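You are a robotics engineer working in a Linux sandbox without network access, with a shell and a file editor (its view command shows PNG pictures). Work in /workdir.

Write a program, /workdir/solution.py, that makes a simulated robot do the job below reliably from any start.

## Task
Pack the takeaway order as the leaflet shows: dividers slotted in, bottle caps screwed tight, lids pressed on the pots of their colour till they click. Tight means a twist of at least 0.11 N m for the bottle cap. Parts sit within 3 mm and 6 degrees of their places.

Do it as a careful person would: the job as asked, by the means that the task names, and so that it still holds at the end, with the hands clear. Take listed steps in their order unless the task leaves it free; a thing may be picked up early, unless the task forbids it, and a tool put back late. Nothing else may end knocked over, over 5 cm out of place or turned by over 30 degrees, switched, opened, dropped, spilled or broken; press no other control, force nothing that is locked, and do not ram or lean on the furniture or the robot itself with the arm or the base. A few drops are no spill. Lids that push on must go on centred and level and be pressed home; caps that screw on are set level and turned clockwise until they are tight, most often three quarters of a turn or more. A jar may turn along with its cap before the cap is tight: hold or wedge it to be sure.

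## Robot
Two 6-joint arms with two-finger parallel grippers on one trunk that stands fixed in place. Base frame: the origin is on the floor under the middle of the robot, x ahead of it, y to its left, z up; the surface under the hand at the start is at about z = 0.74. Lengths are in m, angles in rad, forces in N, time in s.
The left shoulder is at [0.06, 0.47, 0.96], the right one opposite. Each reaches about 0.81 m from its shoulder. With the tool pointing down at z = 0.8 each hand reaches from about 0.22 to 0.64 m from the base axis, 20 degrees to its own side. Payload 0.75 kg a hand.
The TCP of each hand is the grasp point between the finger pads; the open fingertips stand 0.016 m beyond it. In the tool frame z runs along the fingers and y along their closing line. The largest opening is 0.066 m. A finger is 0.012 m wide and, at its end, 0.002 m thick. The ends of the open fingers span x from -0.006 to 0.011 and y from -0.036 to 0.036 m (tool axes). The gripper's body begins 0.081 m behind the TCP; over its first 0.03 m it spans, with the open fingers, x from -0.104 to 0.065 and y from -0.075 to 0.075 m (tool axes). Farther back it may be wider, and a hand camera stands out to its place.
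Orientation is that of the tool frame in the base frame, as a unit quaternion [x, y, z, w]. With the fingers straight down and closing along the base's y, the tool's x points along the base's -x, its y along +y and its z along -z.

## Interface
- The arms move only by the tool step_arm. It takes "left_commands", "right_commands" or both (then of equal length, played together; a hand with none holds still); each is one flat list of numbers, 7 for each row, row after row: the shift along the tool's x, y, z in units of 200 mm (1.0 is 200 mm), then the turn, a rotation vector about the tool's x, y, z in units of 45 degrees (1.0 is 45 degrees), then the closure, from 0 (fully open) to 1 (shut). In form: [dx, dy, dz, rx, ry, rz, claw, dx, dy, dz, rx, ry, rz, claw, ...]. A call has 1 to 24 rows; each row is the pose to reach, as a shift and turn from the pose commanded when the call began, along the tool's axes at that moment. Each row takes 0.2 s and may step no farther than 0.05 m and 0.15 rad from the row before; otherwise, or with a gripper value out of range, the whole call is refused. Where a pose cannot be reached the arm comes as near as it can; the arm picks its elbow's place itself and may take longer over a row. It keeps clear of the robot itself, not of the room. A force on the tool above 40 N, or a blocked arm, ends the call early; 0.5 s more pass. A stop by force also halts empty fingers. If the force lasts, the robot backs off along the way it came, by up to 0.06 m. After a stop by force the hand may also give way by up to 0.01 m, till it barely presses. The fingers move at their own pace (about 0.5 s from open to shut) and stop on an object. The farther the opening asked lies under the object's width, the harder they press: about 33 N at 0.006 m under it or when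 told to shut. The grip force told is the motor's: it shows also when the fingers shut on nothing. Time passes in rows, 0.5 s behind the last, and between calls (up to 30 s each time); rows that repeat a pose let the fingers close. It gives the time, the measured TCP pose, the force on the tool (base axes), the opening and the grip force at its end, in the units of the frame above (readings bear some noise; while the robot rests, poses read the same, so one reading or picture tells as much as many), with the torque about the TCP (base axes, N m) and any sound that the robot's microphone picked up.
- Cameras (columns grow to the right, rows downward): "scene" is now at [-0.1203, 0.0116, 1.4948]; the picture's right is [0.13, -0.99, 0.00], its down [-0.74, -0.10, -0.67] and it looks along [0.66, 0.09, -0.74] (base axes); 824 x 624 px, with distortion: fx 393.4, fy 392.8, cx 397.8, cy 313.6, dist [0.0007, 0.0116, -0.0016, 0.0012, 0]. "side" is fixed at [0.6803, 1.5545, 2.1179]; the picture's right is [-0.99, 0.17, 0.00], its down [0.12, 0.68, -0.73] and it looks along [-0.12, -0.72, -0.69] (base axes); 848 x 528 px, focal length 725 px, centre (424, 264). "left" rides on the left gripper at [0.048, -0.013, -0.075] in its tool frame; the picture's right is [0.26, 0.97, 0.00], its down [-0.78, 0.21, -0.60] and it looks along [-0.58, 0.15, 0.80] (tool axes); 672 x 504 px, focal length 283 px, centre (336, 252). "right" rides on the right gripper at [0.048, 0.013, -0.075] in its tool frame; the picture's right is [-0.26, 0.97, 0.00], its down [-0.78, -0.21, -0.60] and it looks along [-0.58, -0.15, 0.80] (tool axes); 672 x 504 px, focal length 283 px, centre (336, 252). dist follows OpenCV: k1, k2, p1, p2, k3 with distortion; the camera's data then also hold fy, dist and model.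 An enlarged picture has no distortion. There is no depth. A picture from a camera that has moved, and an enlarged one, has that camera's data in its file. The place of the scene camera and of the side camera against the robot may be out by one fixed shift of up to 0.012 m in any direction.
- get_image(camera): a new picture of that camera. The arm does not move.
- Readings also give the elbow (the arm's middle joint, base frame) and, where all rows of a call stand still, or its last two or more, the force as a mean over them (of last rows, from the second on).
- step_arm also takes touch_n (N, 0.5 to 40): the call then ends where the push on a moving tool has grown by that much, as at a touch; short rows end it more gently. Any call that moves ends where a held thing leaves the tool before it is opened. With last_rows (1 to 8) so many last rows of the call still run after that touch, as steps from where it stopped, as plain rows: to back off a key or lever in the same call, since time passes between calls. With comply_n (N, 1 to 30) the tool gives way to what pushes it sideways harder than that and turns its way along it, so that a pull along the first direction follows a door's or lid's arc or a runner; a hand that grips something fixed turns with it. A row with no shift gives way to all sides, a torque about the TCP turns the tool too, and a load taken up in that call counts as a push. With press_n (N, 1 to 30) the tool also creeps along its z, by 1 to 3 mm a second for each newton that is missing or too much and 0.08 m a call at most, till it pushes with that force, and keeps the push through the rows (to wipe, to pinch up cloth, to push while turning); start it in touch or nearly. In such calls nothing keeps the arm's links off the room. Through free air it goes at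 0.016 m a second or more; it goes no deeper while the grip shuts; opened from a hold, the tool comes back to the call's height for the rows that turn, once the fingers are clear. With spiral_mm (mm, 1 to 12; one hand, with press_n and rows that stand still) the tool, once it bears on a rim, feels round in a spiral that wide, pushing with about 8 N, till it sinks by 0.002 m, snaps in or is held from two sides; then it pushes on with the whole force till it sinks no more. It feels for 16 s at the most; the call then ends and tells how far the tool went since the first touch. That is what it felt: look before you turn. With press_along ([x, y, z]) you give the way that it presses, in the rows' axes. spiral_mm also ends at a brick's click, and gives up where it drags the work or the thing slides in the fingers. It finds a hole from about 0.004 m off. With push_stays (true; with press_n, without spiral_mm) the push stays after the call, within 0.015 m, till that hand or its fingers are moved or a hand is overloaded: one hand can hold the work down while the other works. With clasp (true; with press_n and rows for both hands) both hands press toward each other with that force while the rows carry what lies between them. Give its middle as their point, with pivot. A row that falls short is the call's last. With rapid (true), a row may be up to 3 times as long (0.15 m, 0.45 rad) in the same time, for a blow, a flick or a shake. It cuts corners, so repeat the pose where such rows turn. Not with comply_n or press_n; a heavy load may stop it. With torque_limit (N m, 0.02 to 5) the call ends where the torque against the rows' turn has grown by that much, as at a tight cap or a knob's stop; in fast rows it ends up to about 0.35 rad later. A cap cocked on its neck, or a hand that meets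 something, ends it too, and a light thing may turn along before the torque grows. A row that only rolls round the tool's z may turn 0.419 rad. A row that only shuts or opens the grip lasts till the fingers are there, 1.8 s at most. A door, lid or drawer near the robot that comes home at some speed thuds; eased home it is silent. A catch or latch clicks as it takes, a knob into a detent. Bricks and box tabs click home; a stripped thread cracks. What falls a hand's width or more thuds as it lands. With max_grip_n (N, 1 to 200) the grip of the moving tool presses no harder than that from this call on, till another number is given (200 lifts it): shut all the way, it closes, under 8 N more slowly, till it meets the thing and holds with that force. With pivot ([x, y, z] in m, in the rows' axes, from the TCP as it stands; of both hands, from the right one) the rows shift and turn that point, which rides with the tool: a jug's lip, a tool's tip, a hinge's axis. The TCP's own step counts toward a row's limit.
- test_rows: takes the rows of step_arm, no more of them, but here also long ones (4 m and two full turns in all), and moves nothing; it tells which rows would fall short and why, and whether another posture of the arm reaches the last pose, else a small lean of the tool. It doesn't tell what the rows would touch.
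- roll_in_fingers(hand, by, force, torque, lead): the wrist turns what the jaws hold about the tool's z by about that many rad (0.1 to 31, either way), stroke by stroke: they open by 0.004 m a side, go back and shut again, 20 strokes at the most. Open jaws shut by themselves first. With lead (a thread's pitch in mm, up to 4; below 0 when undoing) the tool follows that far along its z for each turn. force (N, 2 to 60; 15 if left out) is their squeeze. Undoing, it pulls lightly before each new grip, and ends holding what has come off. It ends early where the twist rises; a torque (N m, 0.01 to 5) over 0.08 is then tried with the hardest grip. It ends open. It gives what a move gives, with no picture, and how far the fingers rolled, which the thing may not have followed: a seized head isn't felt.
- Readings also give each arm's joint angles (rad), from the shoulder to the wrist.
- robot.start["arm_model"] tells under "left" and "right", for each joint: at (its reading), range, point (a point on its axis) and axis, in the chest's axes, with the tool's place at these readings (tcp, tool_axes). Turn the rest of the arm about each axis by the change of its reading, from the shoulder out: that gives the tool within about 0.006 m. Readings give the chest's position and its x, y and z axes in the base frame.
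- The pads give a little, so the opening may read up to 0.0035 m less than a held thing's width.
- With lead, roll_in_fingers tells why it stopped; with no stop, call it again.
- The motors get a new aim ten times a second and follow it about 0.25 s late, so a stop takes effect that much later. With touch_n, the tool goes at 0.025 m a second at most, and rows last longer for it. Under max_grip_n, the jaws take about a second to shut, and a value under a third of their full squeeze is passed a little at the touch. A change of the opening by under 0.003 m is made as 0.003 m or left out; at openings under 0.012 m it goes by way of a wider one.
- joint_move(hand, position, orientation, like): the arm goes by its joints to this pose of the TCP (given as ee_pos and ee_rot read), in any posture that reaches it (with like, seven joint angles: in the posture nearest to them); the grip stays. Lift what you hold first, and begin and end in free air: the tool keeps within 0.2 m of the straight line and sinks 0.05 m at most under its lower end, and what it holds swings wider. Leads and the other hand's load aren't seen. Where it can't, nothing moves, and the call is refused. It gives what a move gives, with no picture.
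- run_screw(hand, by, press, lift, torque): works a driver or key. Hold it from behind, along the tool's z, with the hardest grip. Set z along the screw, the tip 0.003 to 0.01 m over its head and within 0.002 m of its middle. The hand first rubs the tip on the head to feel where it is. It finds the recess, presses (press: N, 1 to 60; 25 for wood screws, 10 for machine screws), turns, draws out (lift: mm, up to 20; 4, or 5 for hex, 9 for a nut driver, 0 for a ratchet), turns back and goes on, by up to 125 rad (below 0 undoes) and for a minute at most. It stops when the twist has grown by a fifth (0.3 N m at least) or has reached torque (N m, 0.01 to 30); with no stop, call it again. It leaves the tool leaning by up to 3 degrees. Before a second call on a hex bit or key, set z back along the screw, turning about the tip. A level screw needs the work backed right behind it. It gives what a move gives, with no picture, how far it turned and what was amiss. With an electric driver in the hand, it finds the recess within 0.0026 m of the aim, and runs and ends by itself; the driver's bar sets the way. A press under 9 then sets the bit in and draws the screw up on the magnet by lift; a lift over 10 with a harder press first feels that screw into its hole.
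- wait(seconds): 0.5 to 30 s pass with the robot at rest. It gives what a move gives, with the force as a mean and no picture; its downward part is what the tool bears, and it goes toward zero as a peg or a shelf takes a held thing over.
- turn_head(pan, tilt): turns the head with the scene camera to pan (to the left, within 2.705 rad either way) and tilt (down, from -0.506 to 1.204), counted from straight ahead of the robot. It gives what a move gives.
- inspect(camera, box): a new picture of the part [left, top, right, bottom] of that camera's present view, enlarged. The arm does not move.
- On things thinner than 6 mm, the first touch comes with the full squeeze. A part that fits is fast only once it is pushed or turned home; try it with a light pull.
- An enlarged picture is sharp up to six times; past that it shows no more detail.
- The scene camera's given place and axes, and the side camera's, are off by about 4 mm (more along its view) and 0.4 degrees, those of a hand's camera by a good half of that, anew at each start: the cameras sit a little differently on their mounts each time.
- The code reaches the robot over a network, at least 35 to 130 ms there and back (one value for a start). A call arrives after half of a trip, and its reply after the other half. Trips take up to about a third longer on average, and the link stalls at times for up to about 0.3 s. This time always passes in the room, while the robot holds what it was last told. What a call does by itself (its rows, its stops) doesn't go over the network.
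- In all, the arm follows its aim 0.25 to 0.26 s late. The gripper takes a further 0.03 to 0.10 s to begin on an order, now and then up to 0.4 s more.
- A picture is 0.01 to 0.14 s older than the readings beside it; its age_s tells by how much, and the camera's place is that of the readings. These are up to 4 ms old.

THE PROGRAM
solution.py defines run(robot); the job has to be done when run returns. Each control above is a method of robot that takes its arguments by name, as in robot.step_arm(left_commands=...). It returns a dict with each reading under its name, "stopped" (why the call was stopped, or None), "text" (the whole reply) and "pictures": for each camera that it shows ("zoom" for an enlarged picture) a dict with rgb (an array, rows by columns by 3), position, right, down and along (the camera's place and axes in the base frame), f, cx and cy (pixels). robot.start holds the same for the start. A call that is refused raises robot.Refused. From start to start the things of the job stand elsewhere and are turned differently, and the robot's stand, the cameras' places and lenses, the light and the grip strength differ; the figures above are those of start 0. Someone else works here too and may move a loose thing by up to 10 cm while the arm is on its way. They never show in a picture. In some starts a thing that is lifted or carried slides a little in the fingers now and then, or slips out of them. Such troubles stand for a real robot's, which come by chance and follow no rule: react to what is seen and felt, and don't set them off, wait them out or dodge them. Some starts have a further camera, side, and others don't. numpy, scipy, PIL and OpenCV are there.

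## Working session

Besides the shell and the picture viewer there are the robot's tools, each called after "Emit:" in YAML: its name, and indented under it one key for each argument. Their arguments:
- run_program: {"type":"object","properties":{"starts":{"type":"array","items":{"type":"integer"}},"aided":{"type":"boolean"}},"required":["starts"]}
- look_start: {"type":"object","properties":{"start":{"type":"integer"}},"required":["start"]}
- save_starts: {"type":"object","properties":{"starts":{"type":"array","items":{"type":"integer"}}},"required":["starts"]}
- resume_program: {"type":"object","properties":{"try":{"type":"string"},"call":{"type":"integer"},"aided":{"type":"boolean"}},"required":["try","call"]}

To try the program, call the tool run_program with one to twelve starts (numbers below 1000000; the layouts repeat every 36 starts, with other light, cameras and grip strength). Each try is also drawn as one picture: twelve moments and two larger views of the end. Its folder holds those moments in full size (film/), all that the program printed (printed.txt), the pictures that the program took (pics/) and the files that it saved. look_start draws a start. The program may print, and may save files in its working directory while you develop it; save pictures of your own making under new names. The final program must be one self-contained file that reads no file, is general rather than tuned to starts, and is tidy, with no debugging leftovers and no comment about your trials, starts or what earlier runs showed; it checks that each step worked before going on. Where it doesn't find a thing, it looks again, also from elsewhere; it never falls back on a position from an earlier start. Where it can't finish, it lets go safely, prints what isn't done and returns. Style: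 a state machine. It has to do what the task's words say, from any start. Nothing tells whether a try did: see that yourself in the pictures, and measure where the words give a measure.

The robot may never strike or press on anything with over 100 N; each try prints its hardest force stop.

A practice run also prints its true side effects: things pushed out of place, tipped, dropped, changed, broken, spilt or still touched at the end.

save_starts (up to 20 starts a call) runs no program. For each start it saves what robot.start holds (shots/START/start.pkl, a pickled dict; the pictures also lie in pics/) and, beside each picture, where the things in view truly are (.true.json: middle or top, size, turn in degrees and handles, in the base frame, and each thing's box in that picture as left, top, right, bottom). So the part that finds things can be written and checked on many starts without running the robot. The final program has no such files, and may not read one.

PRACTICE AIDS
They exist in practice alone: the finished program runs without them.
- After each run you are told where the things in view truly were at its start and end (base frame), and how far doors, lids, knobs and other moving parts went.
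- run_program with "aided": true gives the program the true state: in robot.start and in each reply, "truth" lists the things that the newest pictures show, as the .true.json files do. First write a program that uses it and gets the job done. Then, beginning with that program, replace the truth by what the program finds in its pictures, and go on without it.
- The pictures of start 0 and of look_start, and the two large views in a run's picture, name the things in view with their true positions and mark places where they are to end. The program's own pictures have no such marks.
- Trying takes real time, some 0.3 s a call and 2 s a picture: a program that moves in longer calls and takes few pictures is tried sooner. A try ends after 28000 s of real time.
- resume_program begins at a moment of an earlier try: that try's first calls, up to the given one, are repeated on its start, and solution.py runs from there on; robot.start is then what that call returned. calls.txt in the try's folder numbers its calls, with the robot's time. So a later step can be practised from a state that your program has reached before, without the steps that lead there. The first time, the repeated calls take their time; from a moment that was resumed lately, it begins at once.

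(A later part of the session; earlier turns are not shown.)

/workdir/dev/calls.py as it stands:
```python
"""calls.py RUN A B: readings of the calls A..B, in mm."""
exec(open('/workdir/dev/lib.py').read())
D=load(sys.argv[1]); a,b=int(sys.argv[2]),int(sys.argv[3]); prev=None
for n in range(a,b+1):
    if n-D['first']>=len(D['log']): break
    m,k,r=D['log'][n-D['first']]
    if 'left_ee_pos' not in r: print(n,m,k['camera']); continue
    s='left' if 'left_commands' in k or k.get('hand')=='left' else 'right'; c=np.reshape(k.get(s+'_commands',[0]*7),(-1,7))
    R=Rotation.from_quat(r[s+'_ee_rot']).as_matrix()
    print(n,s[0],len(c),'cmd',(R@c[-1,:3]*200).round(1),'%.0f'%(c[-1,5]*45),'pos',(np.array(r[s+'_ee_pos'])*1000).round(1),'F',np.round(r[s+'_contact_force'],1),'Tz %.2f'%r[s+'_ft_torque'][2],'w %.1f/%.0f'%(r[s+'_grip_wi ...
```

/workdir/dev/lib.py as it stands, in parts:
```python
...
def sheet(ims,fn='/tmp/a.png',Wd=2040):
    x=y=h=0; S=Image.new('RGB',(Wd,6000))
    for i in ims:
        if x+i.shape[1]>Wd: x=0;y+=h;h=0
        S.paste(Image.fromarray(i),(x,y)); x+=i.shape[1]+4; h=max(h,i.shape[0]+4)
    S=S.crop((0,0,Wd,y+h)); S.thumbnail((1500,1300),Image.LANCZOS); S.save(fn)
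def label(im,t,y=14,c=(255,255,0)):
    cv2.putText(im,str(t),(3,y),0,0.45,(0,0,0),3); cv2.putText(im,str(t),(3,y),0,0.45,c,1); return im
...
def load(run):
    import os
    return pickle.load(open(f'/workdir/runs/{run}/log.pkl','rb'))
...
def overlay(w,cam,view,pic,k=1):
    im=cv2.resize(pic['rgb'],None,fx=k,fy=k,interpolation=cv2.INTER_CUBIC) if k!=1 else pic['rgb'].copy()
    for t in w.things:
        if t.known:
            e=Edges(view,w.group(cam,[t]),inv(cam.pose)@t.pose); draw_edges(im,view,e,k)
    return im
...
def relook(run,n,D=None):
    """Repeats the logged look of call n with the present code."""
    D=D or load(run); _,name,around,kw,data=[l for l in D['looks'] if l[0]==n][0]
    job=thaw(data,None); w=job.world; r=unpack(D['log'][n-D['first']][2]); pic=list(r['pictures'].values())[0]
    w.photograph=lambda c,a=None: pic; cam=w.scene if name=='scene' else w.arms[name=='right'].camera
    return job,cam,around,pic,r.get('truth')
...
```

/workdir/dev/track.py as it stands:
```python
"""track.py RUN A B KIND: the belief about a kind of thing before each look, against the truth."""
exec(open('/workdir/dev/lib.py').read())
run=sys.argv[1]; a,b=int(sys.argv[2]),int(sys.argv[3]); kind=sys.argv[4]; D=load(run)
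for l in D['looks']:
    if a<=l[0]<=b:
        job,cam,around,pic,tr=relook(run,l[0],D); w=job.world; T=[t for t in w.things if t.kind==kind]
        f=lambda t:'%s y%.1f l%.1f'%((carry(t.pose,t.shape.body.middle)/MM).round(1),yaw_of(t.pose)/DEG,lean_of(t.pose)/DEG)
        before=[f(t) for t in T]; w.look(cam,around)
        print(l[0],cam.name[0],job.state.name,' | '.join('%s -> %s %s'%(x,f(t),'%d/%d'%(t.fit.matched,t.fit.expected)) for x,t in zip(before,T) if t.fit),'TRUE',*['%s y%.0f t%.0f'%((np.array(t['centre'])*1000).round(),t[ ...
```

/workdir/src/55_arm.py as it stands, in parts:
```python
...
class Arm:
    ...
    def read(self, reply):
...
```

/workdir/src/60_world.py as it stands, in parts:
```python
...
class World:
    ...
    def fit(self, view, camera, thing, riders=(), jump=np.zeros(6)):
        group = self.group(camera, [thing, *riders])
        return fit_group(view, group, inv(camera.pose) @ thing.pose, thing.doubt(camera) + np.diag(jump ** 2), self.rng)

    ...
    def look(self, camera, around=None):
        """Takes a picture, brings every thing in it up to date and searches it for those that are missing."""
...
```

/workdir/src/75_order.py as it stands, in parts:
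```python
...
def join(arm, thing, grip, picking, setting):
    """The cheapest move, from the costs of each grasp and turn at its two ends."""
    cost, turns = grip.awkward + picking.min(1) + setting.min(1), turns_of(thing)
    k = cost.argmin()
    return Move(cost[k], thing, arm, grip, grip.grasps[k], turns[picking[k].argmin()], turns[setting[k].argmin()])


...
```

Emit:
run_program:
  starts: [2,3,4,5,6,8,15,16,17,7]
  aided: true

```text
start 2: the program ran to its end; ended at 271 s after 213 calls; force stops 0; side effects: none; picture: runs/023_start2/film.png
truly, at the start (base frame, m): takeaway carrier middle [0.395, 0.096, 0.757], turned 152.0 degrees; long divider middle [0.316, -0.21, 0.766], turned -89.0 degrees; short divider middle [0.236, -0.211, 0.766], turned -89.0 degrees; short divider middle [0.276, -0.211, 0.766], turned -89.0 degrees; ayran bottle middle [0.391, 0.339, 0.8], turned -87.0 degrees; ayran bottle middle [0.538, 0.324, 0.8], turned 34.0 degrees; ayran bottle middle [0.284, 0.336, 0.8], turned 139.0 degrees; relish pot middle [0.591, -0.3, 0.766], turned 13.0 degrees; mustard pot middle [0.623, -0.175, 0.766], turned -179.0 degrees; herb dip pot middle [0.511, -0.205, 0.766], turned -105.0 degrees; wrapped toast middle [0.414, 0.526, 0.78], turned 67.0 degrees; wrapped toast middle [0.324, 0.26, 0.78], turned -174.0 degrees; bottle cap middle [0.643, 0.416, 0.747], turned -56.0 degrees; bottle cap middle [0.456, 0.419, 0.747], turned 87.0 degrees; bottle cap middle [0.268, 0.433, 0.747], turned -77.0 degrees; red pot lid middle [0.419, -0.219, 0.745], turned -89.0 degrees
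truly, at the end (base frame, m): takeaway carrier middle [0.393, 0.09, 0.757], turned 152.0 degrees; long divider middle [0.393, 0.09, 0.762], turned -28.0 degrees; short divider middle [0.365, 0.104, 0.762], turned -118.0 degrees; short divider middle [0.422, 0.074, 0.762], turned -118.0 degrees; ayran bottle middle [0.391, 0.339, 0.8], turned -87.0 degrees; ayran bottle middle [0.538, 0.324, 0.8], turned 34.0 degrees; ayran bottle middle [0.284, 0.336, 0.8], turned 139.0 degrees; relish pot middle [0.591, -0.3, 0.766], turned 13.0 degrees; mustard pot middle [0.623, -0.175, 0.766], turned -179.0 degrees; herb dip pot middle [0.511, -0.205, 0.766], turned -105.0 degrees; wrapped toast middle [0.291, 0.145, 0.783], turned -118.0 degrees; wrapped toast middle [0.496, 0.034, 0.783], turned 62.0 degrees; bottle cap middle [0.643, 0.416, 0.747], turned -56.0 degrees; bottle cap middle [0.456, 0.419, 0.747], turned 87.0 degrees; bottle cap middle [0.268, 0.433, 0.747], turned -77.0 degrees; red pot lid middle [0.419, -0.219, 0.745], turned -89.0 degrees
true lr0.0 sr1.4 sr0.8/t2 tt1.3 tt1.1
calls 213 clock 270.4 done 5

start 3: the program ran to its end; ended at 352 s after 247 calls; force stops 0; side effects: none; picture: runs/023_start3/film.png
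truly, at the start (base frame, m): takeaway carrier middle [0.498, 0.028, 0.757], turned -90.0 degrees; long divider middle [0.332, -0.189, 0.766], turned -98.0 degrees; short divider middle [0.253, -0.178, 0.766], turned -98.0 degrees; short divider middle [0.293, -0.183, 0.766], turned -98.0 degrees; ayran bottle middle [0.499, 0.389, 0.8], turned -86.0 degrees; ayran bottle middle [0.42, 0.488, 0.8], turned 65.0 degrees; ayran bottle middle [0.386, 0.347, 0.8], turned -77.0 degrees; relish pot middle [0.478, -0.338, 0.766], turned -89.0 degrees; mustard pot middle [0.529, -0.22, 0.766], turned 69.0 degrees; herb dip pot middle [0.347, -0.438, 0.766], turned -1.0 degrees; wrapped toast middle [0.284, 0.335, 0.78], turned 86.0 degrees; wrapped toast middle [0.646, 0.464, 0.78], turned 51.0 degrees; bottle cap middle [0.376, 0.173, 0.747], turned -108.0 degrees; bottle cap middle [0.357, 0.033, 0.747], turned 96.0 degrees; bottle cap middle [0.244, 0.528, 0.747], turned 62.0 degrees; red pot lid middle [0.425, -0.259, 0.745], turned -79.0 degrees
truly, at the end (base frame, m): takeaway carrier middle [0.492, 0.032, 0.757], turned -90.0 degrees; long divider middle [0.492, 0.032, 0.762], turned 90.0 degrees; short divider middle [0.493, 0.064, 0.762], turned 0.0 degrees; short divider middle [0.492, 0.0, 0.762], turned 1.0 degrees; ayran bottle middle [0.499, 0.389, 0.8], turned -86.0 degrees; ayran bottle middle [0.42, 0.488, 0.8], turned 65.0 degrees; ayran bottle middle [0.386, 0.347, 0.8], turned -77.0 degrees; relish pot middle [0.478, -0.338, 0.766], turned -89.0 degrees; mustard pot middle [0.529, -0.22, 0.766], turned 69.0 degrees; herb dip pot middle [0.347, -0.438, 0.766], turned -1.0 degrees; wrapped toast middle [0.491, -0.085, 0.783], turned 0.0 degrees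; wrapped toast middle [0.493, 0.148, 0.783], turned 0.0 degrees; bottle cap middle [0.376, 0.173, 0.747], turned -108.0 degrees; bottle cap middle [0.357, 0.033, 0.747], turned 96.0 degrees; bottle cap middle [0.244, 0.528, 0.747], turned 62.0 degrees; red pot lid middle [0.425, -0.259, 0.745], turned -79.0 degrees
carry: the toast does not show in the fingers
true lr0.0 sr1.1 sr0.5 tt1.4 tt1.0
calls 247 clock 351.4 done 5

start 4: the program ran to its end; ended at 214 s after 167 calls; force stops 0; side effects: none; picture: runs/023_start4/film.png
truly, at the start (base frame, m): takeaway carrier middle [0.499, 0.131, 0.757], turned -83.0 degrees; long divider middle [0.382, -0.182, 0.766], turned -96.0 degrees; short divider middle [0.303, -0.173, 0.766], turned -96.0 degrees; short divider middle [0.343, -0.177, 0.766], turned -96.0 degrees; ayran bottle middle [0.536, 0.322, 0.8], turned 87.0 degrees; ayran bottle middle [0.632, 0.129, 0.8], turned 152.0 degrees; ayran bottle middle [0.535, 0.619, 0.8], turned 164.0 degrees; relish pot middle [0.636, -0.406, 0.766], turned 121.0 degrees; mustard pot middle [0.579, -0.082, 0.766], turned 173.0 degrees; herb dip pot middle [0.519, -0.258, 0.766], turned -66.0 degrees; wrapped toast middle [0.352, 0.332, 0.78], turned -161.0 degrees; wrapped toast middle [0.388, 0.513, 0.78], turned -139.0 degrees; bottle cap middle [0.391, 0.426, 0.747], turned 90.0 degrees; bottle cap middle [0.374, 0.257, 0.747], turned 126.0 degrees; bottle cap middle [0.296, 0.453, 0.747], turned 166.0 degrees; red pot lid middle [0.366, -0.027, 0.745], turned 9.0 degrees
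truly, at the end (base frame, m): takeaway carrier middle [0.49, 0.13, 0.757], turned -84.0 degrees; long divider middle [0.49, 0.13, 0.762], turned -84.0 degrees; short divider middle [0.486, 0.162, 0.762], turned 6.0 degrees; short divider middle [0.493, 0.098, 0.762], turned 6.0 degrees; ayran bottle middle [0.536, 0.322, 0.8], turned 87.0 degrees; ayran bottle middle [0.632, 0.129, 0.8], turned 152.0 degrees; ayran bottle middle [0.535, 0.619, 0.8], turned 164.0 degrees; relish pot middle [0.636, -0.406, 0.766], turned 121.0 degrees; mustard pot middle [0.579, -0.082, 0.766], turned 173.0 degrees; herb dip pot middle [0.519, -0.258, 0.766], turned -66.0 degrees; wrapped toast middle [0.504, 0.013, 0.783], turned 6.0 degrees; wrapped toast middle [0.476, 0.247, 0.783], turned -174.0 degrees; bottle cap middle [0.391, 0.426, 0.747], turned 90.0 degrees; bottle cap middle [0.374, 0.257, 0.747], turned 126.0 degrees; bottle cap middle [0.296, 0.453, 0.747], turned 166.0 degrees; red pot lid middle [0.366, -0.027, 0.745], turned 9.0 degrees
true lr0.0 sr0.7/t2 sr0.5 tt1.9 tt1.9
calls 167 clock 213.4 done 5

start 5: the program ran to its end; ended at 242 s after 191 calls; force stops 0; side effects: none; picture: runs/023_start5/film.png
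truly, at the start (base frame, m): takeaway carrier middle [0.368, 0.169, 0.757], turned 15.0 degrees; long divider middle [0.314, -0.222, 0.766], turned -97.0 degrees; short divider middle [0.234, -0.213, 0.766], turned -97.0 degrees; short divider middle [0.274, -0.217, 0.766], turned -97.0 degrees; ayran bottle middle [0.528, 0.333, 0.8], turned 36.0 degrees; ayran bottle middle [0.362, 0.598, 0.8], turned -150.0 degrees; ayran bottle middle [0.588, 0.137, 0.8], turned -47.0 degrees; relish pot middle [0.509, -0.21, 0.766], turned 21.0 degrees; mustard pot middle [0.55, -0.028, 0.766], turned -10.0 degrees; herb dip pot middle [0.339, -0.396, 0.766], turned 95.0 degrees; wrapped toast middle [0.306, 0.358, 0.78], turned -81.0 degrees; wrapped toast middle [0.643, 0.392, 0.78], turned -155.0 degrees; bottle cap middle [0.467, 0.467, 0.747], turned -122.0 degrees; bottle cap middle [0.392, 0.467, 0.747], turned 150.0 degrees; bottle cap middle [0.56, 0.544, 0.747], turned -142.0 degrees; red pot lid middle [0.26, -0.038, 0.745], turned 162.0 degrees
truly, at the end (base frame, m): takeaway carrier middle [0.368, 0.17, 0.757], turned 16.0 degrees; long divider middle [0.368, 0.17, 0.762], turned -164.0 degrees; short divider middle [0.399, 0.178, 0.762], turned -74.0 degrees; short divider middle [0.337, 0.161, 0.762], turned -75.0 degrees; ayran bottle middle [0.528, 0.333, 0.8], turned 36.0 degrees; ayran bottle middle [0.362, 0.598, 0.8], turned -150.0 degrees; ayran bottle middle [0.588, 0.137, 0.8], turned -47.0 degrees; relish pot middle [0.509, -0.21, 0.766], turned 21.0 degrees; mustard pot middle [0.55, -0.028, 0.766], turned -10.0 degrees; herb dip pot middle [0.339, -0.396, 0.766], turned 95.0 degrees; wrapped toast middle [0.481, 0.201, 0.783], turned -74.0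 degrees; wrapped toast middle [0.256, 0.137, 0.783], turned 106.0 degrees; bottle cap middle [0.467, 0.467, 0.747], turned -122.0 degrees; bottle cap middle [0.392, 0.467, 0.747], turned 150.0 degrees; bottle cap middle [0.56, 0.544, 0.747], turned -142.0 degrees; red pot lid middle [0.26, -0.038, 0.745], turned 162.0 degrees
true lr0.0 sr0.2 sr1.0 tt0.9 tt1.4
calls 191 clock 241.0 done 5

start 6: the program ran to its end; ended at 307 s after 253 calls; force stops 0; side effects: none; picture: runs/023_start6/film.png
truly, at the start (base frame, m): takeaway carrier middle [0.433, -0.006, 0.757], turned -86.0 degrees; long divider middle [0.328, -0.281, 0.766], turned -88.0 degrees; short divider middle [0.248, -0.285, 0.766], turned -88.0 degrees; short divider middle [0.288, -0.283, 0.766], turned -88.0 degrees; ayran bottle middle [0.533, 0.249, 0.8], turned -108.0 degrees; ayran bottle middle [0.594, 0.148, 0.8], turned 123.0 degrees; ayran bottle middle [0.708, 0.345, 0.8], turned 41.0 degrees; relish pot middle [0.419, -0.339, 0.766], turned -151.0 degrees; mustard pot middle [0.581, -0.148, 0.766], turned -45.0 degrees; herb dip pot middle [0.457, -0.228, 0.766], turned 101.0 degrees; wrapped toast middle [0.384, 0.274, 0.78], turned 180.0 degrees; wrapped toast middle [0.413, 0.429, 0.78], turned 159.0 degrees; bottle cap middle [0.37, 0.175, 0.747], turned 83.0 degrees; bottle cap middle [0.308, -0.016, 0.747], turned -79.0 degrees; bottle cap middle [0.309, 0.122, 0.747], turned 29.0 degrees; red pot lid middle [0.307, -0.084, 0.745], turned -2.0 degrees
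truly, at the end (base frame, m): takeaway carrier middle [0.426, -0.009, 0.757], turned -85.0 degrees; long divider middle [0.426, -0.01, 0.762], turned 94.0 degrees; short divider middle [0.423, 0.023, 0.762], turned 4.0 degrees; short divider middle [0.428, -0.043, 0.762], turned -176.0 degrees; ayran bottle middle [0.533, 0.249, 0.8], turned -108.0 degrees; ayran bottle middle [0.594, 0.148, 0.8], turned 123.0 degrees; ayran bottle middle [0.708, 0.345, 0.8], turned 41.0 degrees; relish pot middle [0.419, -0.339, 0.766], turned -151.0 degrees; mustard pot middle [0.581, -0.148, 0.766], turned -45.0 degrees; herb dip pot middle [0.457, -0.228, 0.766], turned 101.0 degrees; wrapped toast middle [0.416, 0.107, 0.783], turned -175.0 degrees; wrapped toast middle [0.435, -0.127, 0.783], turned 4.0 degrees; bottle cap middle [0.37, 0.175, 0.747], turned 83.0 degrees; bottle cap middle [0.308, -0.016, 0.747], turned -79.0 degrees; bottle cap middle [0.309, 0.122, 0.747], turned 29.0 degrees; red pot lid middle [0.307, -0.084, 0.745], turned -2.0 degrees
approach: the green lid is not where it was
true lr1.0 sr0.4/t2 sr1.8 tt0.6 tt1.9
calls 253 clock 306.5 done 5

start 8: the program ran to its end; ended at 366 s after 284 calls; force stops 0; side effects: none; picture: runs/023_start8/film.png
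truly, at the start (base frame, m): takeaway carrier middle [0.484, 0.068, 0.757], turned 15.0 degrees; long divider middle [0.459, -0.156, 0.766], turned -72.0 degrees; short divider middle [0.383, -0.181, 0.766], turned -72.0 degrees; short divider middle [0.421, -0.168, 0.766], turned -72.0 degrees; ayran bottle middle [0.616, 0.314, 0.8], turned -104.0 degrees; ayran bottle middle [0.524, 0.486, 0.8], turned -141.0 degrees; ayran bottle middle [0.608, 0.225, 0.8], turned -154.0 degrees; relish pot middle [0.611, -0.45, 0.766], turned -180.0 degrees; mustard pot middle [0.761, -0.364, 0.766], turned -131.0 degrees; herb dip pot middle [0.627, -0.196, 0.766], turned 173.0 degrees; wrapped toast middle [0.373, 0.333, 0.78], turned -27.0 degrees; wrapped toast middle [0.78, 0.373, 0.78], turned -112.0 degrees; bottle cap middle [0.479, 0.225, 0.747], turned -122.0 degrees; bottle cap middle [0.474, 0.406, 0.747], turned 179.0 degrees; bottle cap middle [0.485, 0.309, 0.747], turned 98.0 degrees; red pot lid middle [0.598, -0.119, 0.745], turned 179.0 degrees
truly, at the end (base frame, m): takeaway carrier middle [0.486, 0.076, 0.757], turned 14.0 degrees; long divider middle [0.486, 0.076, 0.762], turned -166.0 degrees; short divider middle [0.455, 0.068, 0.762], turned -75.0 degrees; short divider middle [0.517, 0.084, 0.762], turned -76.0 degrees; ayran bottle middle [0.616, 0.314, 0.8], turned -104.0 degrees; ayran bottle middle [0.524, 0.486, 0.8], turned -141.0 degrees; ayran bottle middle [0.608, 0.225, 0.8], turned -154.0 degrees; relish pot middle [0.611, -0.45, 0.766], turned -180.0 degrees; mustard pot middle [0.761, -0.364, 0.766], turned -131.0 degrees; herb dip pot middle [0.627, -0.196, 0.766], turned 173.0 degrees; wrapped toast middle [0.599, 0.106,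 0.783], turned 104.0 degrees; wrapped toast middle [0.752, 0.382, 0.754], turned -111.0 degrees; bottle cap middle [0.479, 0.225, 0.747], turned -122.0 degrees; bottle cap middle [0.474, 0.406, 0.747], turned 179.0 degrees; bottle cap middle [0.485, 0.309, 0.747], turned 98.0 degrees; red pot lid middle [0.598, -0.119, 0.745], turned 179.0 degrees
approach: the toast is not where it was
approach: the toast is not where it was
tip: stopped in row 9 (left hand): the held thing left the tool; the commanded pose is now the measured one
tip: stopped in row 7 (left hand): the held thing left the tool; the commanded pose is now the measured one
choose: no hand can get at the toast
true lr0.0 sr0.6 sr0.6 tt1.8
calls 284 clock 365.2 done 4

start 15: the program ran to its end; ended at 251 s after 206 calls; force stops 0; side effects: none; picture: runs/023_start15/film.png
truly, at the start (base frame, m): takeaway carrier middle [0.476, -0.064, 0.757], turned 179.0 degrees; long divider middle [0.391, -0.296, 0.766], turned -95.0 degrees; short divider middle [0.311, -0.289, 0.766], turned -95.0 degrees; short divider middle [0.351, -0.292, 0.766], turned -95.0 degrees; ayran bottle middle [0.578, 0.365, 0.8], turned 121.0 degrees; ayran bottle middle [0.644, 0.114, 0.8], turned 126.0 degrees; ayran bottle middle [0.48, 0.324, 0.8], turned -171.0 degrees; relish pot middle [0.557, -0.402, 0.766], turned 105.0 degrees; mustard pot middle [0.566, -0.225, 0.766], turned -103.0 degrees; herb dip pot middle [0.599, -0.303, 0.766], turned -90.0 degrees; wrapped toast middle [0.342, 0.217, 0.78], turned -16.0 degrees; wrapped toast middle [0.331, 0.438, 0.78], turned 42.0 degrees; bottle cap middle [0.564, 0.236, 0.747], turned 34.0 degrees; bottle cap middle [0.604, 0.526, 0.747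], turned -3.0 degrees; bottle cap middle [0.461, 0.468, 0.747], turned -37.0 degrees; red pot lid middle [0.485, -0.206, 0.745], turned -80.0 degrees
truly, at the end (base frame, m): takeaway carrier middle [0.478, -0.061, 0.757], turned 178.0 degrees; long divider middle [0.478, -0.062, 0.762], turned 178.0 degrees; short divider middle [0.51, -0.063, 0.762], turned -92.0 degrees; short divider middle [0.446, -0.061, 0.762], turned -92.0 degrees; ayran bottle middle [0.578, 0.365, 0.8], turned 121.0 degrees; ayran bottle middle [0.644, 0.114, 0.8], turned 126.0 degrees; ayran bottle middle [0.48, 0.324, 0.8], turned -171.0 degrees; relish pot middle [0.557, -0.402, 0.766], turned 105.0 degrees; mustard pot middle [0.566, -0.225, 0.766], turned -103.0 degrees; herb dip pot middle [0.599, -0.303, 0.766], turned -90.0 degrees; wrapped toast middle [0.595, -0.066, 0.783], turned -92.0 degrees; wrapped toast middle [0.361, -0.055, 0.783], turned -92.0 degrees; bottle cap middle [0.564, 0.236, 0.747], turned 34.0 degrees; bottle cap middle [0.604, 0.526, 0.747], turned -3.0 degrees; bottle cap middle [0.461, 0.468, 0.747], turned -37.0 degrees; red pot lid middle [0.485, -0.206, 0.745], turned -80.0 degrees
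true lr1.0 sr1.2 sr1.0 tt1.9 tt0.9
calls 206 clock 249.7 done 5

start 16: the program ran to its end; ended at 301 s after 214 calls; force stops 0; side effects: none; picture: runs/023_start16/film.png
truly, at the start (base frame, m): takeaway carrier middle [0.483, 0.124, 0.757], turned 91.0 degrees; long divider middle [0.326, -0.148, 0.766], turned -93.0 degrees; short divider middle [0.246, -0.144, 0.766], turned -93.0 degrees; short divider middle [0.286, -0.146, 0.766], turned -93.0 degrees; ayran bottle middle [0.473, 0.339, 0.8], turned -91.0 degrees; ayran bottle middle [0.512, 0.589, 0.8], turned 81.0 degrees; ayran bottle middle [0.611, 0.331, 0.8], turned -176.0 degrees; relish pot middle [0.478, -0.298, 0.766], turned -101.0 degrees; mustard pot middle [0.706, -0.31, 0.766], turned -65.0 degrees; herb dip pot middle [0.595, -0.235, 0.766], turned -167.0 degrees; wrapped toast middle [0.336, 0.127, 0.78], turned 23.0 degrees; wrapped toast middle [0.277, 0.47, 0.78], turned 108.0 degrees; bottle cap middle [0.414, -0.084, 0.747], turned 156.0 degrees; bottle cap middle [0.354, 0.503, 0.747], turned -141.0 degrees; bottle cap middle [0.457, 0.483, 0.747], turned 60.0 degrees; red pot lid middle [0.514, -0.211, 0.745], turned -179.0 degrees
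truly, at the end (base frame, m): takeaway carrier middle [0.475, 0.124, 0.757], turned 91.0 degrees; long divider middle [0.475, 0.124, 0.762], turned -89.0 degrees; short divider middle [0.476, 0.092, 0.762], turned 0.0 degrees; short divider middle [0.475, 0.156, 0.762], turned 1.0 degrees; ayran bottle middle [0.473, 0.339, 0.8], turned -91.0 degrees; ayran bottle middle [0.512, 0.589, 0.8], turned 81.0 degrees; ayran bottle middle [0.611, 0.331, 0.8], turned -176.0 degrees; relish pot middle [0.478, -0.298, 0.766], turned -101.0 degrees; mustard pot middle [0.706, -0.31, 0.766], turned -65.0 degrees; herb dip pot middle [0.595, -0.235, 0.766], turned -167.0 degrees; wrapped toast middle [0.473, 0.241, 0.783], turned 1.0 degrees; wrapped toast middle [0.477, 0.008, 0.783], turned 0.0 degrees; bottle cap middle [0.414, -0.084, 0.747], turned 156.0 degrees; bottle cap middle [0.354, 0.503, 0.747], turned -141.0 degrees; bottle cap middle [0.457, 0.483, 0.747], turned 60.0 degrees; red pot lid middle [0.514, -0.211, 0.745], turned -179.0 degrees
approach: the toast is not where it was
approach: the toast is not where it was
choose: no hand can get at the toast
true lr0.0 sr0.8 sr0.7/t2 tt0.0 tt1.0
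calls 214 clock 299.1 done 5

start 17: the program ran to its end; ended at 340 s after 222 calls; force stops 0; side effects: none; picture: runs/023_start17/film.png
truly, at the start (base frame, m): takeaway carrier middle [0.412, 0.074, 0.757], turned -106.0 degrees; long divider middle [0.361, -0.268, 0.766], turned -85.0 degrees; short divider middle [0.281, -0.275, 0.766], turned -85.0 degrees; short divider middle [0.321, -0.272, 0.766], turned -85.0 degrees; ayran bottle middle [0.616, 0.145, 0.8], turned -40.0 degrees; ayran bottle middle [0.406, 0.323, 0.8], turned 175.0 degrees; ayran bottle middle [0.728, 0.379, 0.8], turned -158.0 degrees; relish pot middle [0.654, -0.373, 0.766], turned -79.0 degrees; mustard pot middle [0.642, -0.088, 0.766], turned 65.0 degrees; herb dip pot middle [0.659, -0.19, 0.766], turned 69.0 degrees; wrapped toast middle [0.574, -0.049, 0.78], turned -90.0 degrees; wrapped toast middle [0.594, 0.392, 0.78], turned -62.0 degrees; bottle cap middle [0.321, 0.441, 0.747], turned -96.0 degrees; bottle cap middle [0.563, 0.53, 0.747], turned -132.0 degrees; bottle cap middle [0.48, 0.445, 0.747], turned -14.0 degrees; red pot lid middle [0.537, -0.24, 0.745], turned -127.0 degrees
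truly, at the end (base frame, m): takeaway carrier middle [0.402, 0.079, 0.757], turned -106.0 degrees; long divider middle [0.402, 0.079, 0.762], turned -106.0 degrees; short divider middle [0.393, 0.048, 0.762], turned 164.0 degrees; short divider middle [0.411, 0.11, 0.762], turned 164.0 degrees; ayran bottle middle [0.616, 0.145, 0.8], turned -40.0 degrees; ayran bottle middle [0.406, 0.323, 0.8], turned 175.0 degrees; ayran bottle middle [0.728, 0.379, 0.8], turned -158.0 degrees; relish pot middle [0.654, -0.373, 0.766], turned -79.0 degrees; mustard pot middle [0.642, -0.088, 0.766], turned 65.0 degrees; herb dip pot middle [0.659, -0.19, 0.766], turned 69.0 degrees; wrapped toast middle [0.433, 0.191, 0.783], turned -16.0 degrees; wrapped toast middle [0.37, -0.034, 0.783], turned -15.0 degrees; bottle cap middle [0.321, 0.441, 0.747], turned -96.0 degrees; bottle cap middle [0.563, 0.53, 0.747], turned -132.0 degrees; bottle cap middle [0.48, 0.445, 0.747], turned -14.0 degrees; red pot lid middle [0.537, -0.24, 0.745], turned -127.0 degrees
true lr0.0 sr0.2 sr0.2/t2 tt1.3 tt0.6
calls 222 clock 338.6 done 5

start 7: the program ran to its end; ended at 267 s after 209 calls; force stops 0; side effects: none; picture: runs/023_start7/film.png
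truly, at the start (base frame, m): takeaway carrier middle [0.437, 0.035, 0.757], turned -90.0 degrees; long divider middle [0.316, -0.291, 0.766], turned -90.0 degrees; short divider middle [0.236, -0.291, 0.766], turned -90.0 degrees; short divider middle [0.276, -0.291, 0.766], turned -90.0 degrees; ayran bottle middle [0.584, 0.165, 0.8], turned -63.0 degrees; ayran bottle middle [0.551, 0.529, 0.8], turned -47.0 degrees; ayran bottle middle [0.398, 0.462, 0.8], turned 155.0 degrees; relish pot middle [0.488, -0.356, 0.766], turned -1.0 degrees; mustard pot middle [0.589, -0.434, 0.766], turned -18.0 degrees; herb dip pot middle [0.553, -0.1, 0.766], turned 77.0 degrees; wrapped toast middle [0.456, 0.261, 0.78], turned 9.0 degrees; wrapped toast middle [0.686, 0.302, 0.78], turned -125.0 degrees; bottle cap middle [0.296, 0.178, 0.747], turned -139.0 degrees; bottle cap middle [0.367, 0.362, 0.747], turned -90.0 degrees; bottle cap middle [0.519, 0.43, 0.747], turned -113.0 degrees; red pot lid middle [0.465, -0.162, 0.745], turned -3.0 degrees
truly, at the end (base frame, m): takeaway carrier middle [0.429, 0.032, 0.757], turned -90.0 degrees; long divider middle [0.429, 0.033, 0.762], turned -90.0 degrees; short divider middle [0.429, 0.0, 0.762], turned -180.0 degrees; short divider middle [0.429, 0.065, 0.762], turned -180.0 degrees; ayran bottle middle [0.584, 0.165, 0.8], turned -63.0 degrees; ayran bottle middle [0.551, 0.529, 0.8], turned -47.0 degrees; ayran bottle middle [0.398, 0.462, 0.8], turned 155.0 degrees; relish pot middle [0.488, -0.356, 0.766], turned -1.0 degrees; mustard pot middle [0.589, -0.434, 0.766], turned -18.0 degrees; herb dip pot middle [0.553, -0.1, 0.766], turned 77.0 degrees; wrapped toast middle [0.428, 0.149, 0.783], turned 0.0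 degrees; wrapped toast middle [0.428, -0.085, 0.783], turned 0.0 degrees; bottle cap middle [0.296, 0.178, 0.747], turned -139.0 degrees; bottle cap middle [0.367, 0.362, 0.747], turned -90.0 degrees; bottle cap middle [0.519, 0.43, 0.747], turned -113.0 degrees; red pot lid middle [0.465, -0.162, 0.745], turned -3.0 degrees
true lr1.0 sr0.5 sr0.5 tt1.0 tt1.0
calls 209 clock 265.7 done 5
```

```bash
cd /workdir; export OMP_NUM_THREADS=1 OPENBLAS_NUM_THREADS=1; grep -h "BACK_OUT\|SLANT_IN" runs/023_*/notes.txt | cut -c1-110; for s in 3 8 16; do echo == $s; grep -B3 -A5 TROUBLE runs/023_start$s/notes.txt | cut -c1-130; done
```

```text
  59   73.8 SLANT_IN short divider err [ 0.1 -0.3 23.7 -0.1 -0.   0.7] fit 37/47
  92  105.2 SLANT_IN short divider err [-0.2 -0.3 21.2  0.1  0.1  1.1] fit 25/36
  72  107.1 SLANT_IN short divider err [-0.  -0.4 22.7 -0.1  0.   0.8] fit 43/49
 105  144.2 SLANT_IN short divider err [ 0.4 -0.3 21.2 -0.1 -0.1 -1. ] fit 44/56
  83  124.8 SLANT_IN short divider err [-0.4 -1.  21.6 -0.3  0.   1.1] fit 43/48
 135  212.1 SLANT_IN short divider err [-0.6 -0.1 21.5 -0.2  0.  -1.1] fit 44/50
  57   81.9 SLANT_IN short divider err [ 6.1 -0.1 37.4 -0.4 -5.3 -0.2] fit 42/51
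  62   85.2 BACK_OUT short divider err [ 2.6 -0.4 78.  -0.5 -5.1 -0.4] fit 43/51
  78   96.4 SLANT_IN short divider err [ 0.8  0.3 23.  -0.1 -0.2  0.8] fit 46/54
 110  128.8 SLANT_IN short divider err [ 0.8 -0.5 23.1 -0.1 -0.4 -0.8] fit 43/53
  37   56.3 BACK_OUT long divider err [-1.6  2.1 40.   0.5  5.   0.1] fit 37/42
 101  140.8 SLANT_IN short divider err [ 0.1 -0.6 23.   0.4  0.1 -0.9] fit 43/55
 134  183.0 SLANT_IN short divider err [-0.2  1.3 23.3 -0.2 -0.2  0.8] fit 45/46
  67   91.2 SLANT_IN short divider err [ 0.2 -0.9 21.6 -0.  -0.1 -1.3] fit 44/52
 102  129.6 SLANT_IN short divider err [ 0.3 -0.2 21.2  0.2  0.   1.2] fit 31/40
  68   87.0 SLANT_IN short divider err [ 0.5  0.4 23.8  0.3 -0.5 -0.6] fit 33/36
  99  126.5 SLANT_IN short divider err [-4.6  0.8 35.5  0.4  5.  -0.3] fit 54/55
 104  129.7 BACK_OUT short divider err [-3.  -0.3 69.8 -0.1  4.7 -0.7] fit 53/55
 136  175.9 SLANT_IN short divider err [-0.5 -0.3 20.9 -0.2  0.3 -0.7] fit 48/48
  73  104.8 SLANT_IN short divider err [ 0.6 -2.1 37.9 -0.6  5.9  0.1] fit 44/55
  78  108.3 BACK_OUT short divider err [ 1.  -1.3 77.9 -0.1  5.8 -0.2] fit 46/57
  90  116.4 SLANT_IN short divider err [-4.5 -0.1 35.6 -0.2  4.9 -0.3] fit 48/55
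  95  119.8 BACK_OUT short divider err [-2.2  1.6 74.6 -0.2  4.8 -0.5] fit 44/56
 111  130.7 SLANT_IN short divider err [-1.3 -0.3 27.9 -0.3  3.4 -0.5] fit 43/54
 116  134.0 BACK_OUT short divider err [-1.  -0.3 69.4 -0.3  3.8 -0.4] fit 41/53
 133  146.6 SLANT_IN short divider err [-0.4 -0.  24.8 -0.3 -0.1 -0.7] fit 42/53
 168  185.0 SLANT_IN short divider err [ 0.4  0.4 21.9 -0.1 -0.2  0.7] fit 42/54
  63   78.8 SLANT_IN short divider err [ 0.4  0.5 21.8 -0.1 -0.2 -0.7] fit 38/43
 100  116.6 SLANT_IN short divider err [ 0.2  0.6 25.6  0.2  0.   0.9] fit 49/52
  66   89.4 SLANT_IN short divider err [ 0.3  0.2 22.6  0.1 -0.1  0.7] fit 41/46
 101  121.1 SLANT_IN short divider err [ 0.2 -0.4 20.9 -0.1  0.  -0.8] fit 35/41
== 3
 165  230.1 CHOOSE toast BRING right span 0 cost 0.3 lean 8 off 0 
 170  245.5 APPROACH toast  fit 105/105
 176  253.4 GRIP toast open 27.5 inhand [-0.1  0.   1.7  0.   0.1  0. ] fit 52/92
 180  260.7 TROUBLE
 180  260.7 CARRY toast err [-0.1  0.6 49.5  0.1  0.3 -0.2] fit 53/65
 182  263.0 RECOVER toast  fit 53/65
 190  268.7 SURVEY toast  fit 47/96
 190  268.7 ARRANGE toast  fit 47/96
 190  268.7 CHOOSE toast BRING right span 0 cost 6.1 lean 9 off 6 RELAY
== 8
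 137  165.4 RELEASE toast  fit 62/88
 138  165.4 CHECK toast err [-2.7  1.5  0.3 -1.2 -0.4  1.7] fit 75/111
 138  165.4 CHOOSE toast NUDGE left span 0 cost 1.8 lean 22 off -12 
 142  177.4 TROUBLE
 142  177.4 APPROACH toast  fit 25/98
 144  180.0 RECOVER toast  fit 25/98
 152  186.3 SURVEY toast 
 152  186.3 ARRANGE toast 
 152  186.3 CHOOSE toast NUDGE left span 0 cost 3.1 lean 22 off -24 
 155  195.9 TROUBLE
 155  195.9 APPROACH toast  fit 40/103
 157  198.2 RECOVER toast  fit 40/103
 165  204.5 SURVEY toast 
 165  204.5 ARRANGE toast 
 165  204.5 CHOOSE toast NUDGE left span 0 cost 4.0 lean 36 off 24 
--
 186  229.9 CHOOSE toast TIP left span 0 cost 20.0 lean 43 off 16 RELAY
 191  241.0 APPROACH toast  fit 77/77
 198  248.5 GRIP toast open 44.3 inhand [-894.9  650.5 -100.1  -75.6 -121.1  -36.9] fit 71/76
 199  251.2 TROUBLE
 199  251.2 TIP toast open 27.7 fit 71/76
 201  253.2 RECOVER toast  fit 71/76
 210  261.1 SURVEY toast 
 210  261.1 ARRANGE toast 
 210  261.1 CHOOSE toast NUDGE left span 0 cost 3.6 lean 36 off 0 
--
 229  285.6 CHOOSE toast TIP left span 0 cost 24.7 lean 48 off -16 RELAY
 235  298.1 APPROACH toast  fit 112/115
 243  306.2 GRIP toast open 44.0 inhand [-799.9 -292.  -710.1   82.5  117.6  -52.2] fit 107/117
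 244  308.9 TROUBLE
 244  308.9 TIP toast open 28.3 fit 107/117
 246  310.4 RECOVER toast  fit 107/117
 255  319.2 SURVEY toast 
 281  365.2 SEARCH toast 
 281  365.2 ARRANGE toast 
 281  365.2 TROUBLE
 281  365.2 CHOOSE
== 16
 139  190.2 RELEASE toast  fit 67/92
 140  190.2 CHECK toast err [-1.2 -0.1 -0.4  0.4  0.6 -0.7] fit 126/130
 140  190.2 CHOOSE toast TIP right span 0 cost 8.0 lean 27 off 0 RELAY
 144  205.9 TROUBLE
 144  205.9 APPROACH toast  fit 46/127
 146  208.2 RECOVER toast  fit 46/127
 157  214.7 SURVEY toast 
 157  214.7 ARRANGE toast 
 157  214.7 CHOOSE toast TIP right span 0 cost 7.9 lean 27 off 0 RELAY
 160  230.3 TROUBLE
 160  230.3 APPROACH toast 
 162  232.3 RECOVER toast 
 173  241.0 SURVEY toast 
 183  262.0 SEARCH toast 
 183  262.0 ARRANGE toast 
 183  262.0 TROUBLE
 183  262.0 CHOOSE
 183  262.0 RECOVER
 189  262.0 SURVEY
 189  262.0 ARRANGE
 189  262.0 CHOOSE toast BRING left span 0 cost 0.7 lean 0 off 0 
```

```bash
cd /workdir; export OMP_NUM_THREADS=1 OPENBLAS_NUM_THREADS=1; python3 dev/calls.py 023_start2 49 58 | cut -c1-150; echo; python3 dev/calls.py 023_start5 91 100 | cut -c1-150;echo;  python3 dev/calls.py 023_start6 66 74 | cut -c1-150; python3 dev/calls.py 023_start6 84 111 | cut -c1-150; python3 dev/track.py 023_start6 66 112 "short divider" | cut -c1-250 | head -30
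```

```text
49 inspect scene
50 inspect left
51 get_image right
52 r 1 cmd [ 0.2  2.9 11.7] -0 pos [418.4  66.6 821.9] F [13.9 21.3 -4.9] Tz 0.07 w 2.1/33   
53 r 1 cmd [-2.1  0.8  1.9] -0 pos [418.5  66.  822.9] F [14.9 21.5 -5.1] Tz -0.01 w 2.1/33   
54 r 5 cmd [ -2.4  -1.7 -28.5] 0 pos [419.1  67.9 817. ] F [3.  3.4 5.5] Tz 0.08 w 2.1/33   
55 inspect scene
56 inspect left
57 get_image right
58 r 2 cmd [ 3.5  1.6 14.5] 0 pos [418.1  66.7 812.9] F [12.7 17.8 -4.2] Tz 0.01 w 2.1/33   

91 inspect scene
92 inspect left
93 get_image right
94 r 1 cmd [2.4 1.  9.5] -0 pos [336.5 127.  808.4] F [13.8 22.3 -7.8] Tz 0.16 w 2.0/32   
95 r 1 cmd [1.2 0.4 3.5] -0 pos [337.7 127.3 811.9] F [13.7 21.4 -7.2] Tz 0.20 w 2.0/33   
96 r 5 cmd [ -0.7  -1.3 -26.4] 0 pos [340.5 129.1 804.3] F [-6.  -9.3  5.1] Tz 0.20 w 2.0/32   
97 inspect scene
98 inspect left
99 get_image right
100 r 1 cmd [-0.4  1.3  6. ] 0 pos [340.5 129.3 804.7] F [ 0.2 -1.4  0.3] Tz 0.15 w 2.0/33   

66 inspect scene
67 inspect left
68 get_image right
69 r 2 cmd [-2.2  4.   9.9] 1 pos [407.6  17.8 816.3] F [11.2 20.9 -5.1] Tz -0.15 w 2.1/32   
70 r 5 cmd [ -1.5  -3.6 -27.6] -1 pos [409.1  19.2 812.6] F [-2.4 -2.5  9.6] Tz -0.15 w 2.1/32   
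71 inspect scene
72 inspect left
73 get_image right
74 r 3 cmd [ 2.2  3.4 16. ] 1 pos [409.2  19.  812.7] F [ 0.2  1.3 -0.4] Tz -0.04 w 2.1/32   
84 get_image right
85 r 1 cmd [ 2.4  2.5 10.4] 1 pos [412.2  19.2 816.2] F [11.8 22.2 -5.6] Tz -0.10 w 2.1/32   
86 r 1 cmd [ 3.5 -2.7  1.8] 1 pos [415.5  16.6 819. ] F [10.4 18.5 -4.9] Tz -0.12 w 2.1/32   
87 r 5 cmd [ -4.4  -1.9 -29. ] -1 pos [415.3  17.7 811.1] F [0.7 3.1 4.8] Tz -0.21 w 2.1/32   
88 inspect scene
89 inspect left
90 get_image right
91 r 2 cmd [ 2.5  2.8 12.6] 1 pos [414.5  17.5 810.1] F [-1.6 -3.8 -3.1] Tz 0.14 w 2.1/32   
92 r 3 cmd [ 0.4  2.1 51.7] 0 pos [413.5  15.5 849.5] F [-0.3  0.7 -7.9] Tz 0.15 w 2.1/32   
93 inspect scene
94 inspect left
95 get_image right
96 r 3 cmd [ -3.   -3.2 -24.2] -1 pos [414.1  17.1 844.8] F [ -8.1 -14.9   1. ] Tz 0.08 w 2.1/32   
97 get_image right
98 r 2 cmd [ -3.    0.  -22.2] -1 pos [414.   18.8 828. ] F [2.1 1.7 3.9] Tz -0.10 w 2.1/32   
99 inspect scene
100 inspect left
101 get_image right
102 r 1 cmd [1.8 2.6 9.6] 0 pos [412.6  18.  816.2] F [12.2 22.8 -6. ] Tz -0.13 w 2.1/32   
103 r 1 cmd [ 2.9 -1.9  1.3] 0 pos [414.   17.4 818.4] F [ 9.1 19.  -5.7] Tz -0.12 w 2.1/32   
104 r 5 cmd [ -2.2  -3.9 -28.8] -1 pos [415.8  17.2 807. ] F [-1.2 -4.   3.1] Tz -0.10 w 2.1/33   
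105 inspect scene
106 inspect left
107 get_image right
108 r 7 cmd [-2.4  1.8 -5. ] 0 pos [413.1  17.4 804.1] F [-10.1 -17.9   5.6] Tz 0.05 w 2.1/32   
109 inspect scene
110 inspect left
111 get_image right
66 s CARRY [ 291.7 -282.7  765.7] y-87.7 l0.1 -> [ 291.7 -282.7  765.6] y-87.7 l0.1 18/19 TRUE [426.  27. 809.] y4 t1 [ 287. -283.  766.] y-88 t0
67 l CARRY [433.9  27.8 811.9] y-176.0 l0.3 -> [431.3  27.9 809.2] y-175.7 l0.8 86/102 TRUE [426.  26. 809.] y4 t1 [ 287. -283.  766.] y-88 t0
68 r CARRY [431.3  27.9 809.2] y-175.7 l0.8 -> [438.4  27.7 810.8] y-175.8 l1.4 40/53 TRUE [426.  26. 809.] y4 t1 [ 287. -283.  766.] y-88 t0
71 s SLANT_IN [ 292.  -282.6  765.6] y-87.7 l0.1 -> [ 291.9 -282.7  765.6] y-87.7 l0.1 14/19 TRUE [427.  28. 799.] y4 t6 [ 287. -283.  766.] y-88 t0
72 l SLANT_IN [439.1  28.1 800.9] y-175.9 l5.1 -> [432.8  28.3 799.3] y-175.7 l6.2 91/100 TRUE [427.  28. 799.] y4 t6 [ 287. -283.  766.] y-88 t0
73 r SLANT_IN [432.8  28.3 799.3] y-175.7 l6.2 -> [432.9  28.9 799.8] y-175.9 l6.0 44/55 TRUE [427.  28. 799.] y4 t6 [ 287. -283.  766.] y-88 t0
76 s BACK_OUT [ 292.  -282.5  765.6] y-87.7 l0.1 -> [ 291.9 -282.6  765.6] y-87.7 l0.1 13/19 TRUE [428.  27. 839.] y4 t6 [ 287. -283.  766.] y-88 t0
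77 l BACK_OUT [433.4  27.6 839.2] y-176.1 l5.9 -> [432.3  27.8 839.4] y-175.5 l6.2 92/101 TRUE [428.  27. 839.] y4 t6 [ 287. -283.  766.] y-88 t0
78 r BACK_OUT [432.3  27.8 839.4] y-175.5 l6.2 -> [432.3  28.1 839.7] y-176.1 l5.8 46/57 TRUE [428.  27. 839.] y4 t6 [ 287. -283.  766.] y-88 t0
80 r CARRY [435.3  27.5 830.4] y-175.9 l0.4 -> [435.8  27.2 830. ] y-175.9 l0.2 42/56 TRUE [430.  26. 829.] y4 t0 [ 287. -283.  766.] y-88 t0
82 s CARRY [ 292.1 -282.3  765.6] y-87.7 l0.1 -> [ 292.  -282.3  765.6] y-87.7 l0.1 18/19 TRUE [432.  27. 811.] y4 t1 [ 287. -283.  766.] y-88 t0
83 l CARRY [436.6  27.8 812.2] y-176.0 l0.4 -> [436.7  28.1 812. ] y-176.0 l0.5 88/102 TRUE [432.  27. 811.] y4 t1 [ 287. -283.  766.] y-88 t0
84 r CARRY [436.7  28.1 812. ] y-176.0 l0.5 -> [436.9  28.2 812. ] y-176.0 l0.5 44/57 TRUE [432.  27. 811.] y4 t0 [ 287. -283.  766.] y-88 t0
88 s SLANT_IN [ 292.2 -282.3  765.6] y-87.7 l0.1 -> [ 292.  -282.4  765.5] y-87.7 l0.1 12/19 TRUE [433.  26. 797.] y4 t5 [ 287. -283.  766.] y-88 t0
89 l SLANT_IN [438.8  27.2 797.9] y-176.2 l5.0 -> [438.4  27.4 797.5] y-176.2 l5.0 89/101 TRUE [433.  26. 797.] y4 t5 [ 287. -283.  766.] y-88 t0
90 r SLANT_IN [438.4  27.4 797.5] y-176.2 l5.0 -> [438.3  27.3 797.5] y-176.2 l4.9 48/55 TRUE [433.  26. 797.] y4 t5 [ 287. -283.  766.] y-88 t0
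93 s BACK_OUT [ 292.2 -282.3  765.5] y-87.7 l0.1 -> [ 292.1 -282.4  765.5] y-87.7 l0.1 17/19 TRUE [432.  24. 836.] y4 t5 [ 287. -283.  766.] y-88 t0
94 l BACK_OUT [436.8  24.8 836. ] y-176.4 l4.7 -> [436.7  25.  836.2] y-176.1 l5.0 86/101 TRUE [432.  24. 836.] y4 t5 [ 287. -283.  766.] y-88 t0
95 r BACK_OUT [436.7  25.  836.2] y-176.1 l5.0 -> [436.3  25.1 836.4] y-176.4 l4.8 44/56 TRUE [432.  24. 836.] y4 t5 [ 287. -283.  766.] y-88 t0
97 r CARRY [436.3  26.4 829.8] y-176.2 l0.4 -> [436.7  26.3 829.7] y-176.2 l0.3 43/57 TRUE [432.  25. 829.] y4 t0 [ 287. -283.  766.] y-88 t0
99 s CARRY [ 292.2 -282.3  765.5] y-87.7 l0.1 -> [ 292.2 -282.4  765.5] y-87.7 l0.1 17/19 TRUE [432.  27. 812.] y4 t0 [ 287. -283.  766.] y-88 t0
100 l CARRY [436.3  28.2 812.8] y-175.7 l0.3 -> [436.5  28.3 812.7] y-175.6 l0.4 87/102 TRUE [432.  27. 812.] y4 t0 [ 287. -283.  766.] y-88 t0
101 r CARRY [436.5  28.3 812.7] y-175.6 l0.4 -> [437.8  28.2 813.5] y-175.9 l1.3 43/56 TRUE [431.  27. 811.] y4 t0 [ 287. -283.  766.] y-88 t0
105 s SLANT_IN [ 292.3 -282.3  765.5] y-87.7 l0.1 -> [ 292.1 -282.4  765.5] y-87.7 l0.1 13/19 TRUE [434.  26. 793.] y4 t3 [ 287. -283.  766.] y-88 t0
106 l SLANT_IN [439.8  26.6 794. ] y-175.9 l4.8 -> [438.9  26.8 793. ] y-175.7 l3.5 85/100 TRUE [434.  26. 793.] y4 t3 [ 287. -283.  766.] y-88 t0
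107 r SLANT_IN [438.9  26.8 793. ] y-175.7 l3.5 -> [434.9  26.5 794.1] y-175.8 l3.6 46/54 TRUE [434.  26. 793.] y4 t3 [ 287. -283.  766.] y-88 t0
109 s SLANT_IN [ 292.2 -282.4  765.5] y-87.7 l0.1 -> [ 292.2 -282.5  765.5] y-87.7 l0.1 20/22 TRUE [431.  26. 789.] y4 t3 [ 287. -283.  766.] y-88 t0
110 l SLANT_IN [432.   26.5 790.1] y-176.1 l0.7 -> [436.   26.8 789.6] y-176.2 l3.4 89/100 TRUE [431.  26. 789.] y4 t3 [ 287. -283.  766.] y-88 t0
111 r SLANT_IN [436.   26.8 789.6] y-176.2 l3.4 -> [435.7  26.8 789.8] y-176.4 l3.4 43/54 TRUE [431.  26. 789.] y4 t3 [ 287. -283.  766.] y-88 t0
```

```bash
cd /workdir; export OMP_NUM_THREADS=1 OPENBLAS_NUM_THREADS=1; cat > /tmp/s.py <<'E'
exec(open('/workdir/dev/lib.py').read())
ims=[]
for run,n in [('023_start3',176),('023_start3',180),('023_start8',142),('023_start8',155),('023_start16',144),('023_start16',160)]:
    D=load(run); job,cam,around,pic,tr=relook(run,n,D); w=job.world; v=w.look(cam,around)
    ims.append(label(overlay(w,cam,v,pic,1),'%s %d %s'%(run,n,job.state.name)))
    print(run,n,' '.join('%s:%d/%d s%.0f'%(t.kind[:3]+t.kind[-1],t.fit.matched,t.fit.expected,t.fit.surprise) for t in w.things if t.fit))
sheet(ims,'/tmp/a.png',2040)
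E
python3 /tmp/s.py
```

```text
023_start3 176 carr:21/22 s0 shor:29/30 s1 bote:71/91 s1 bote:14/16 s0 toat:52/92 s37 capp:69/70 s0 capp:24/24 s0
023_start3 180 carr:36/38 s3 lonr:76/79 s1 shor:55/62 s2 shor:46/48 s2 redt:21/21 s0 yelt:83/84 s0 redd:35/36 s1 gred:41/41 s0 toat:53/65 s31
023_start8 142 carr:65/73 s0 rack:27/33 s4 lonr:75/75 s1 shor:56/60 s0 shor:38/43 s1 yelt:32/34 s0 gret:28/28 s1 toat:25/98 s2
023_start8 155 carr:70/82 s1 rack:34/41 s6 lonr:82/100 s1 shor:71/73 s0 shor:52/57 s0 bote:18/29 s0 yelt:29/32 s1 gret:39/39 s1 redd:17/18 s0 toat:40/103 s2
023_start16 144 yelt:57/57 s1 toat:46/127 s2
023_start16 160 
```

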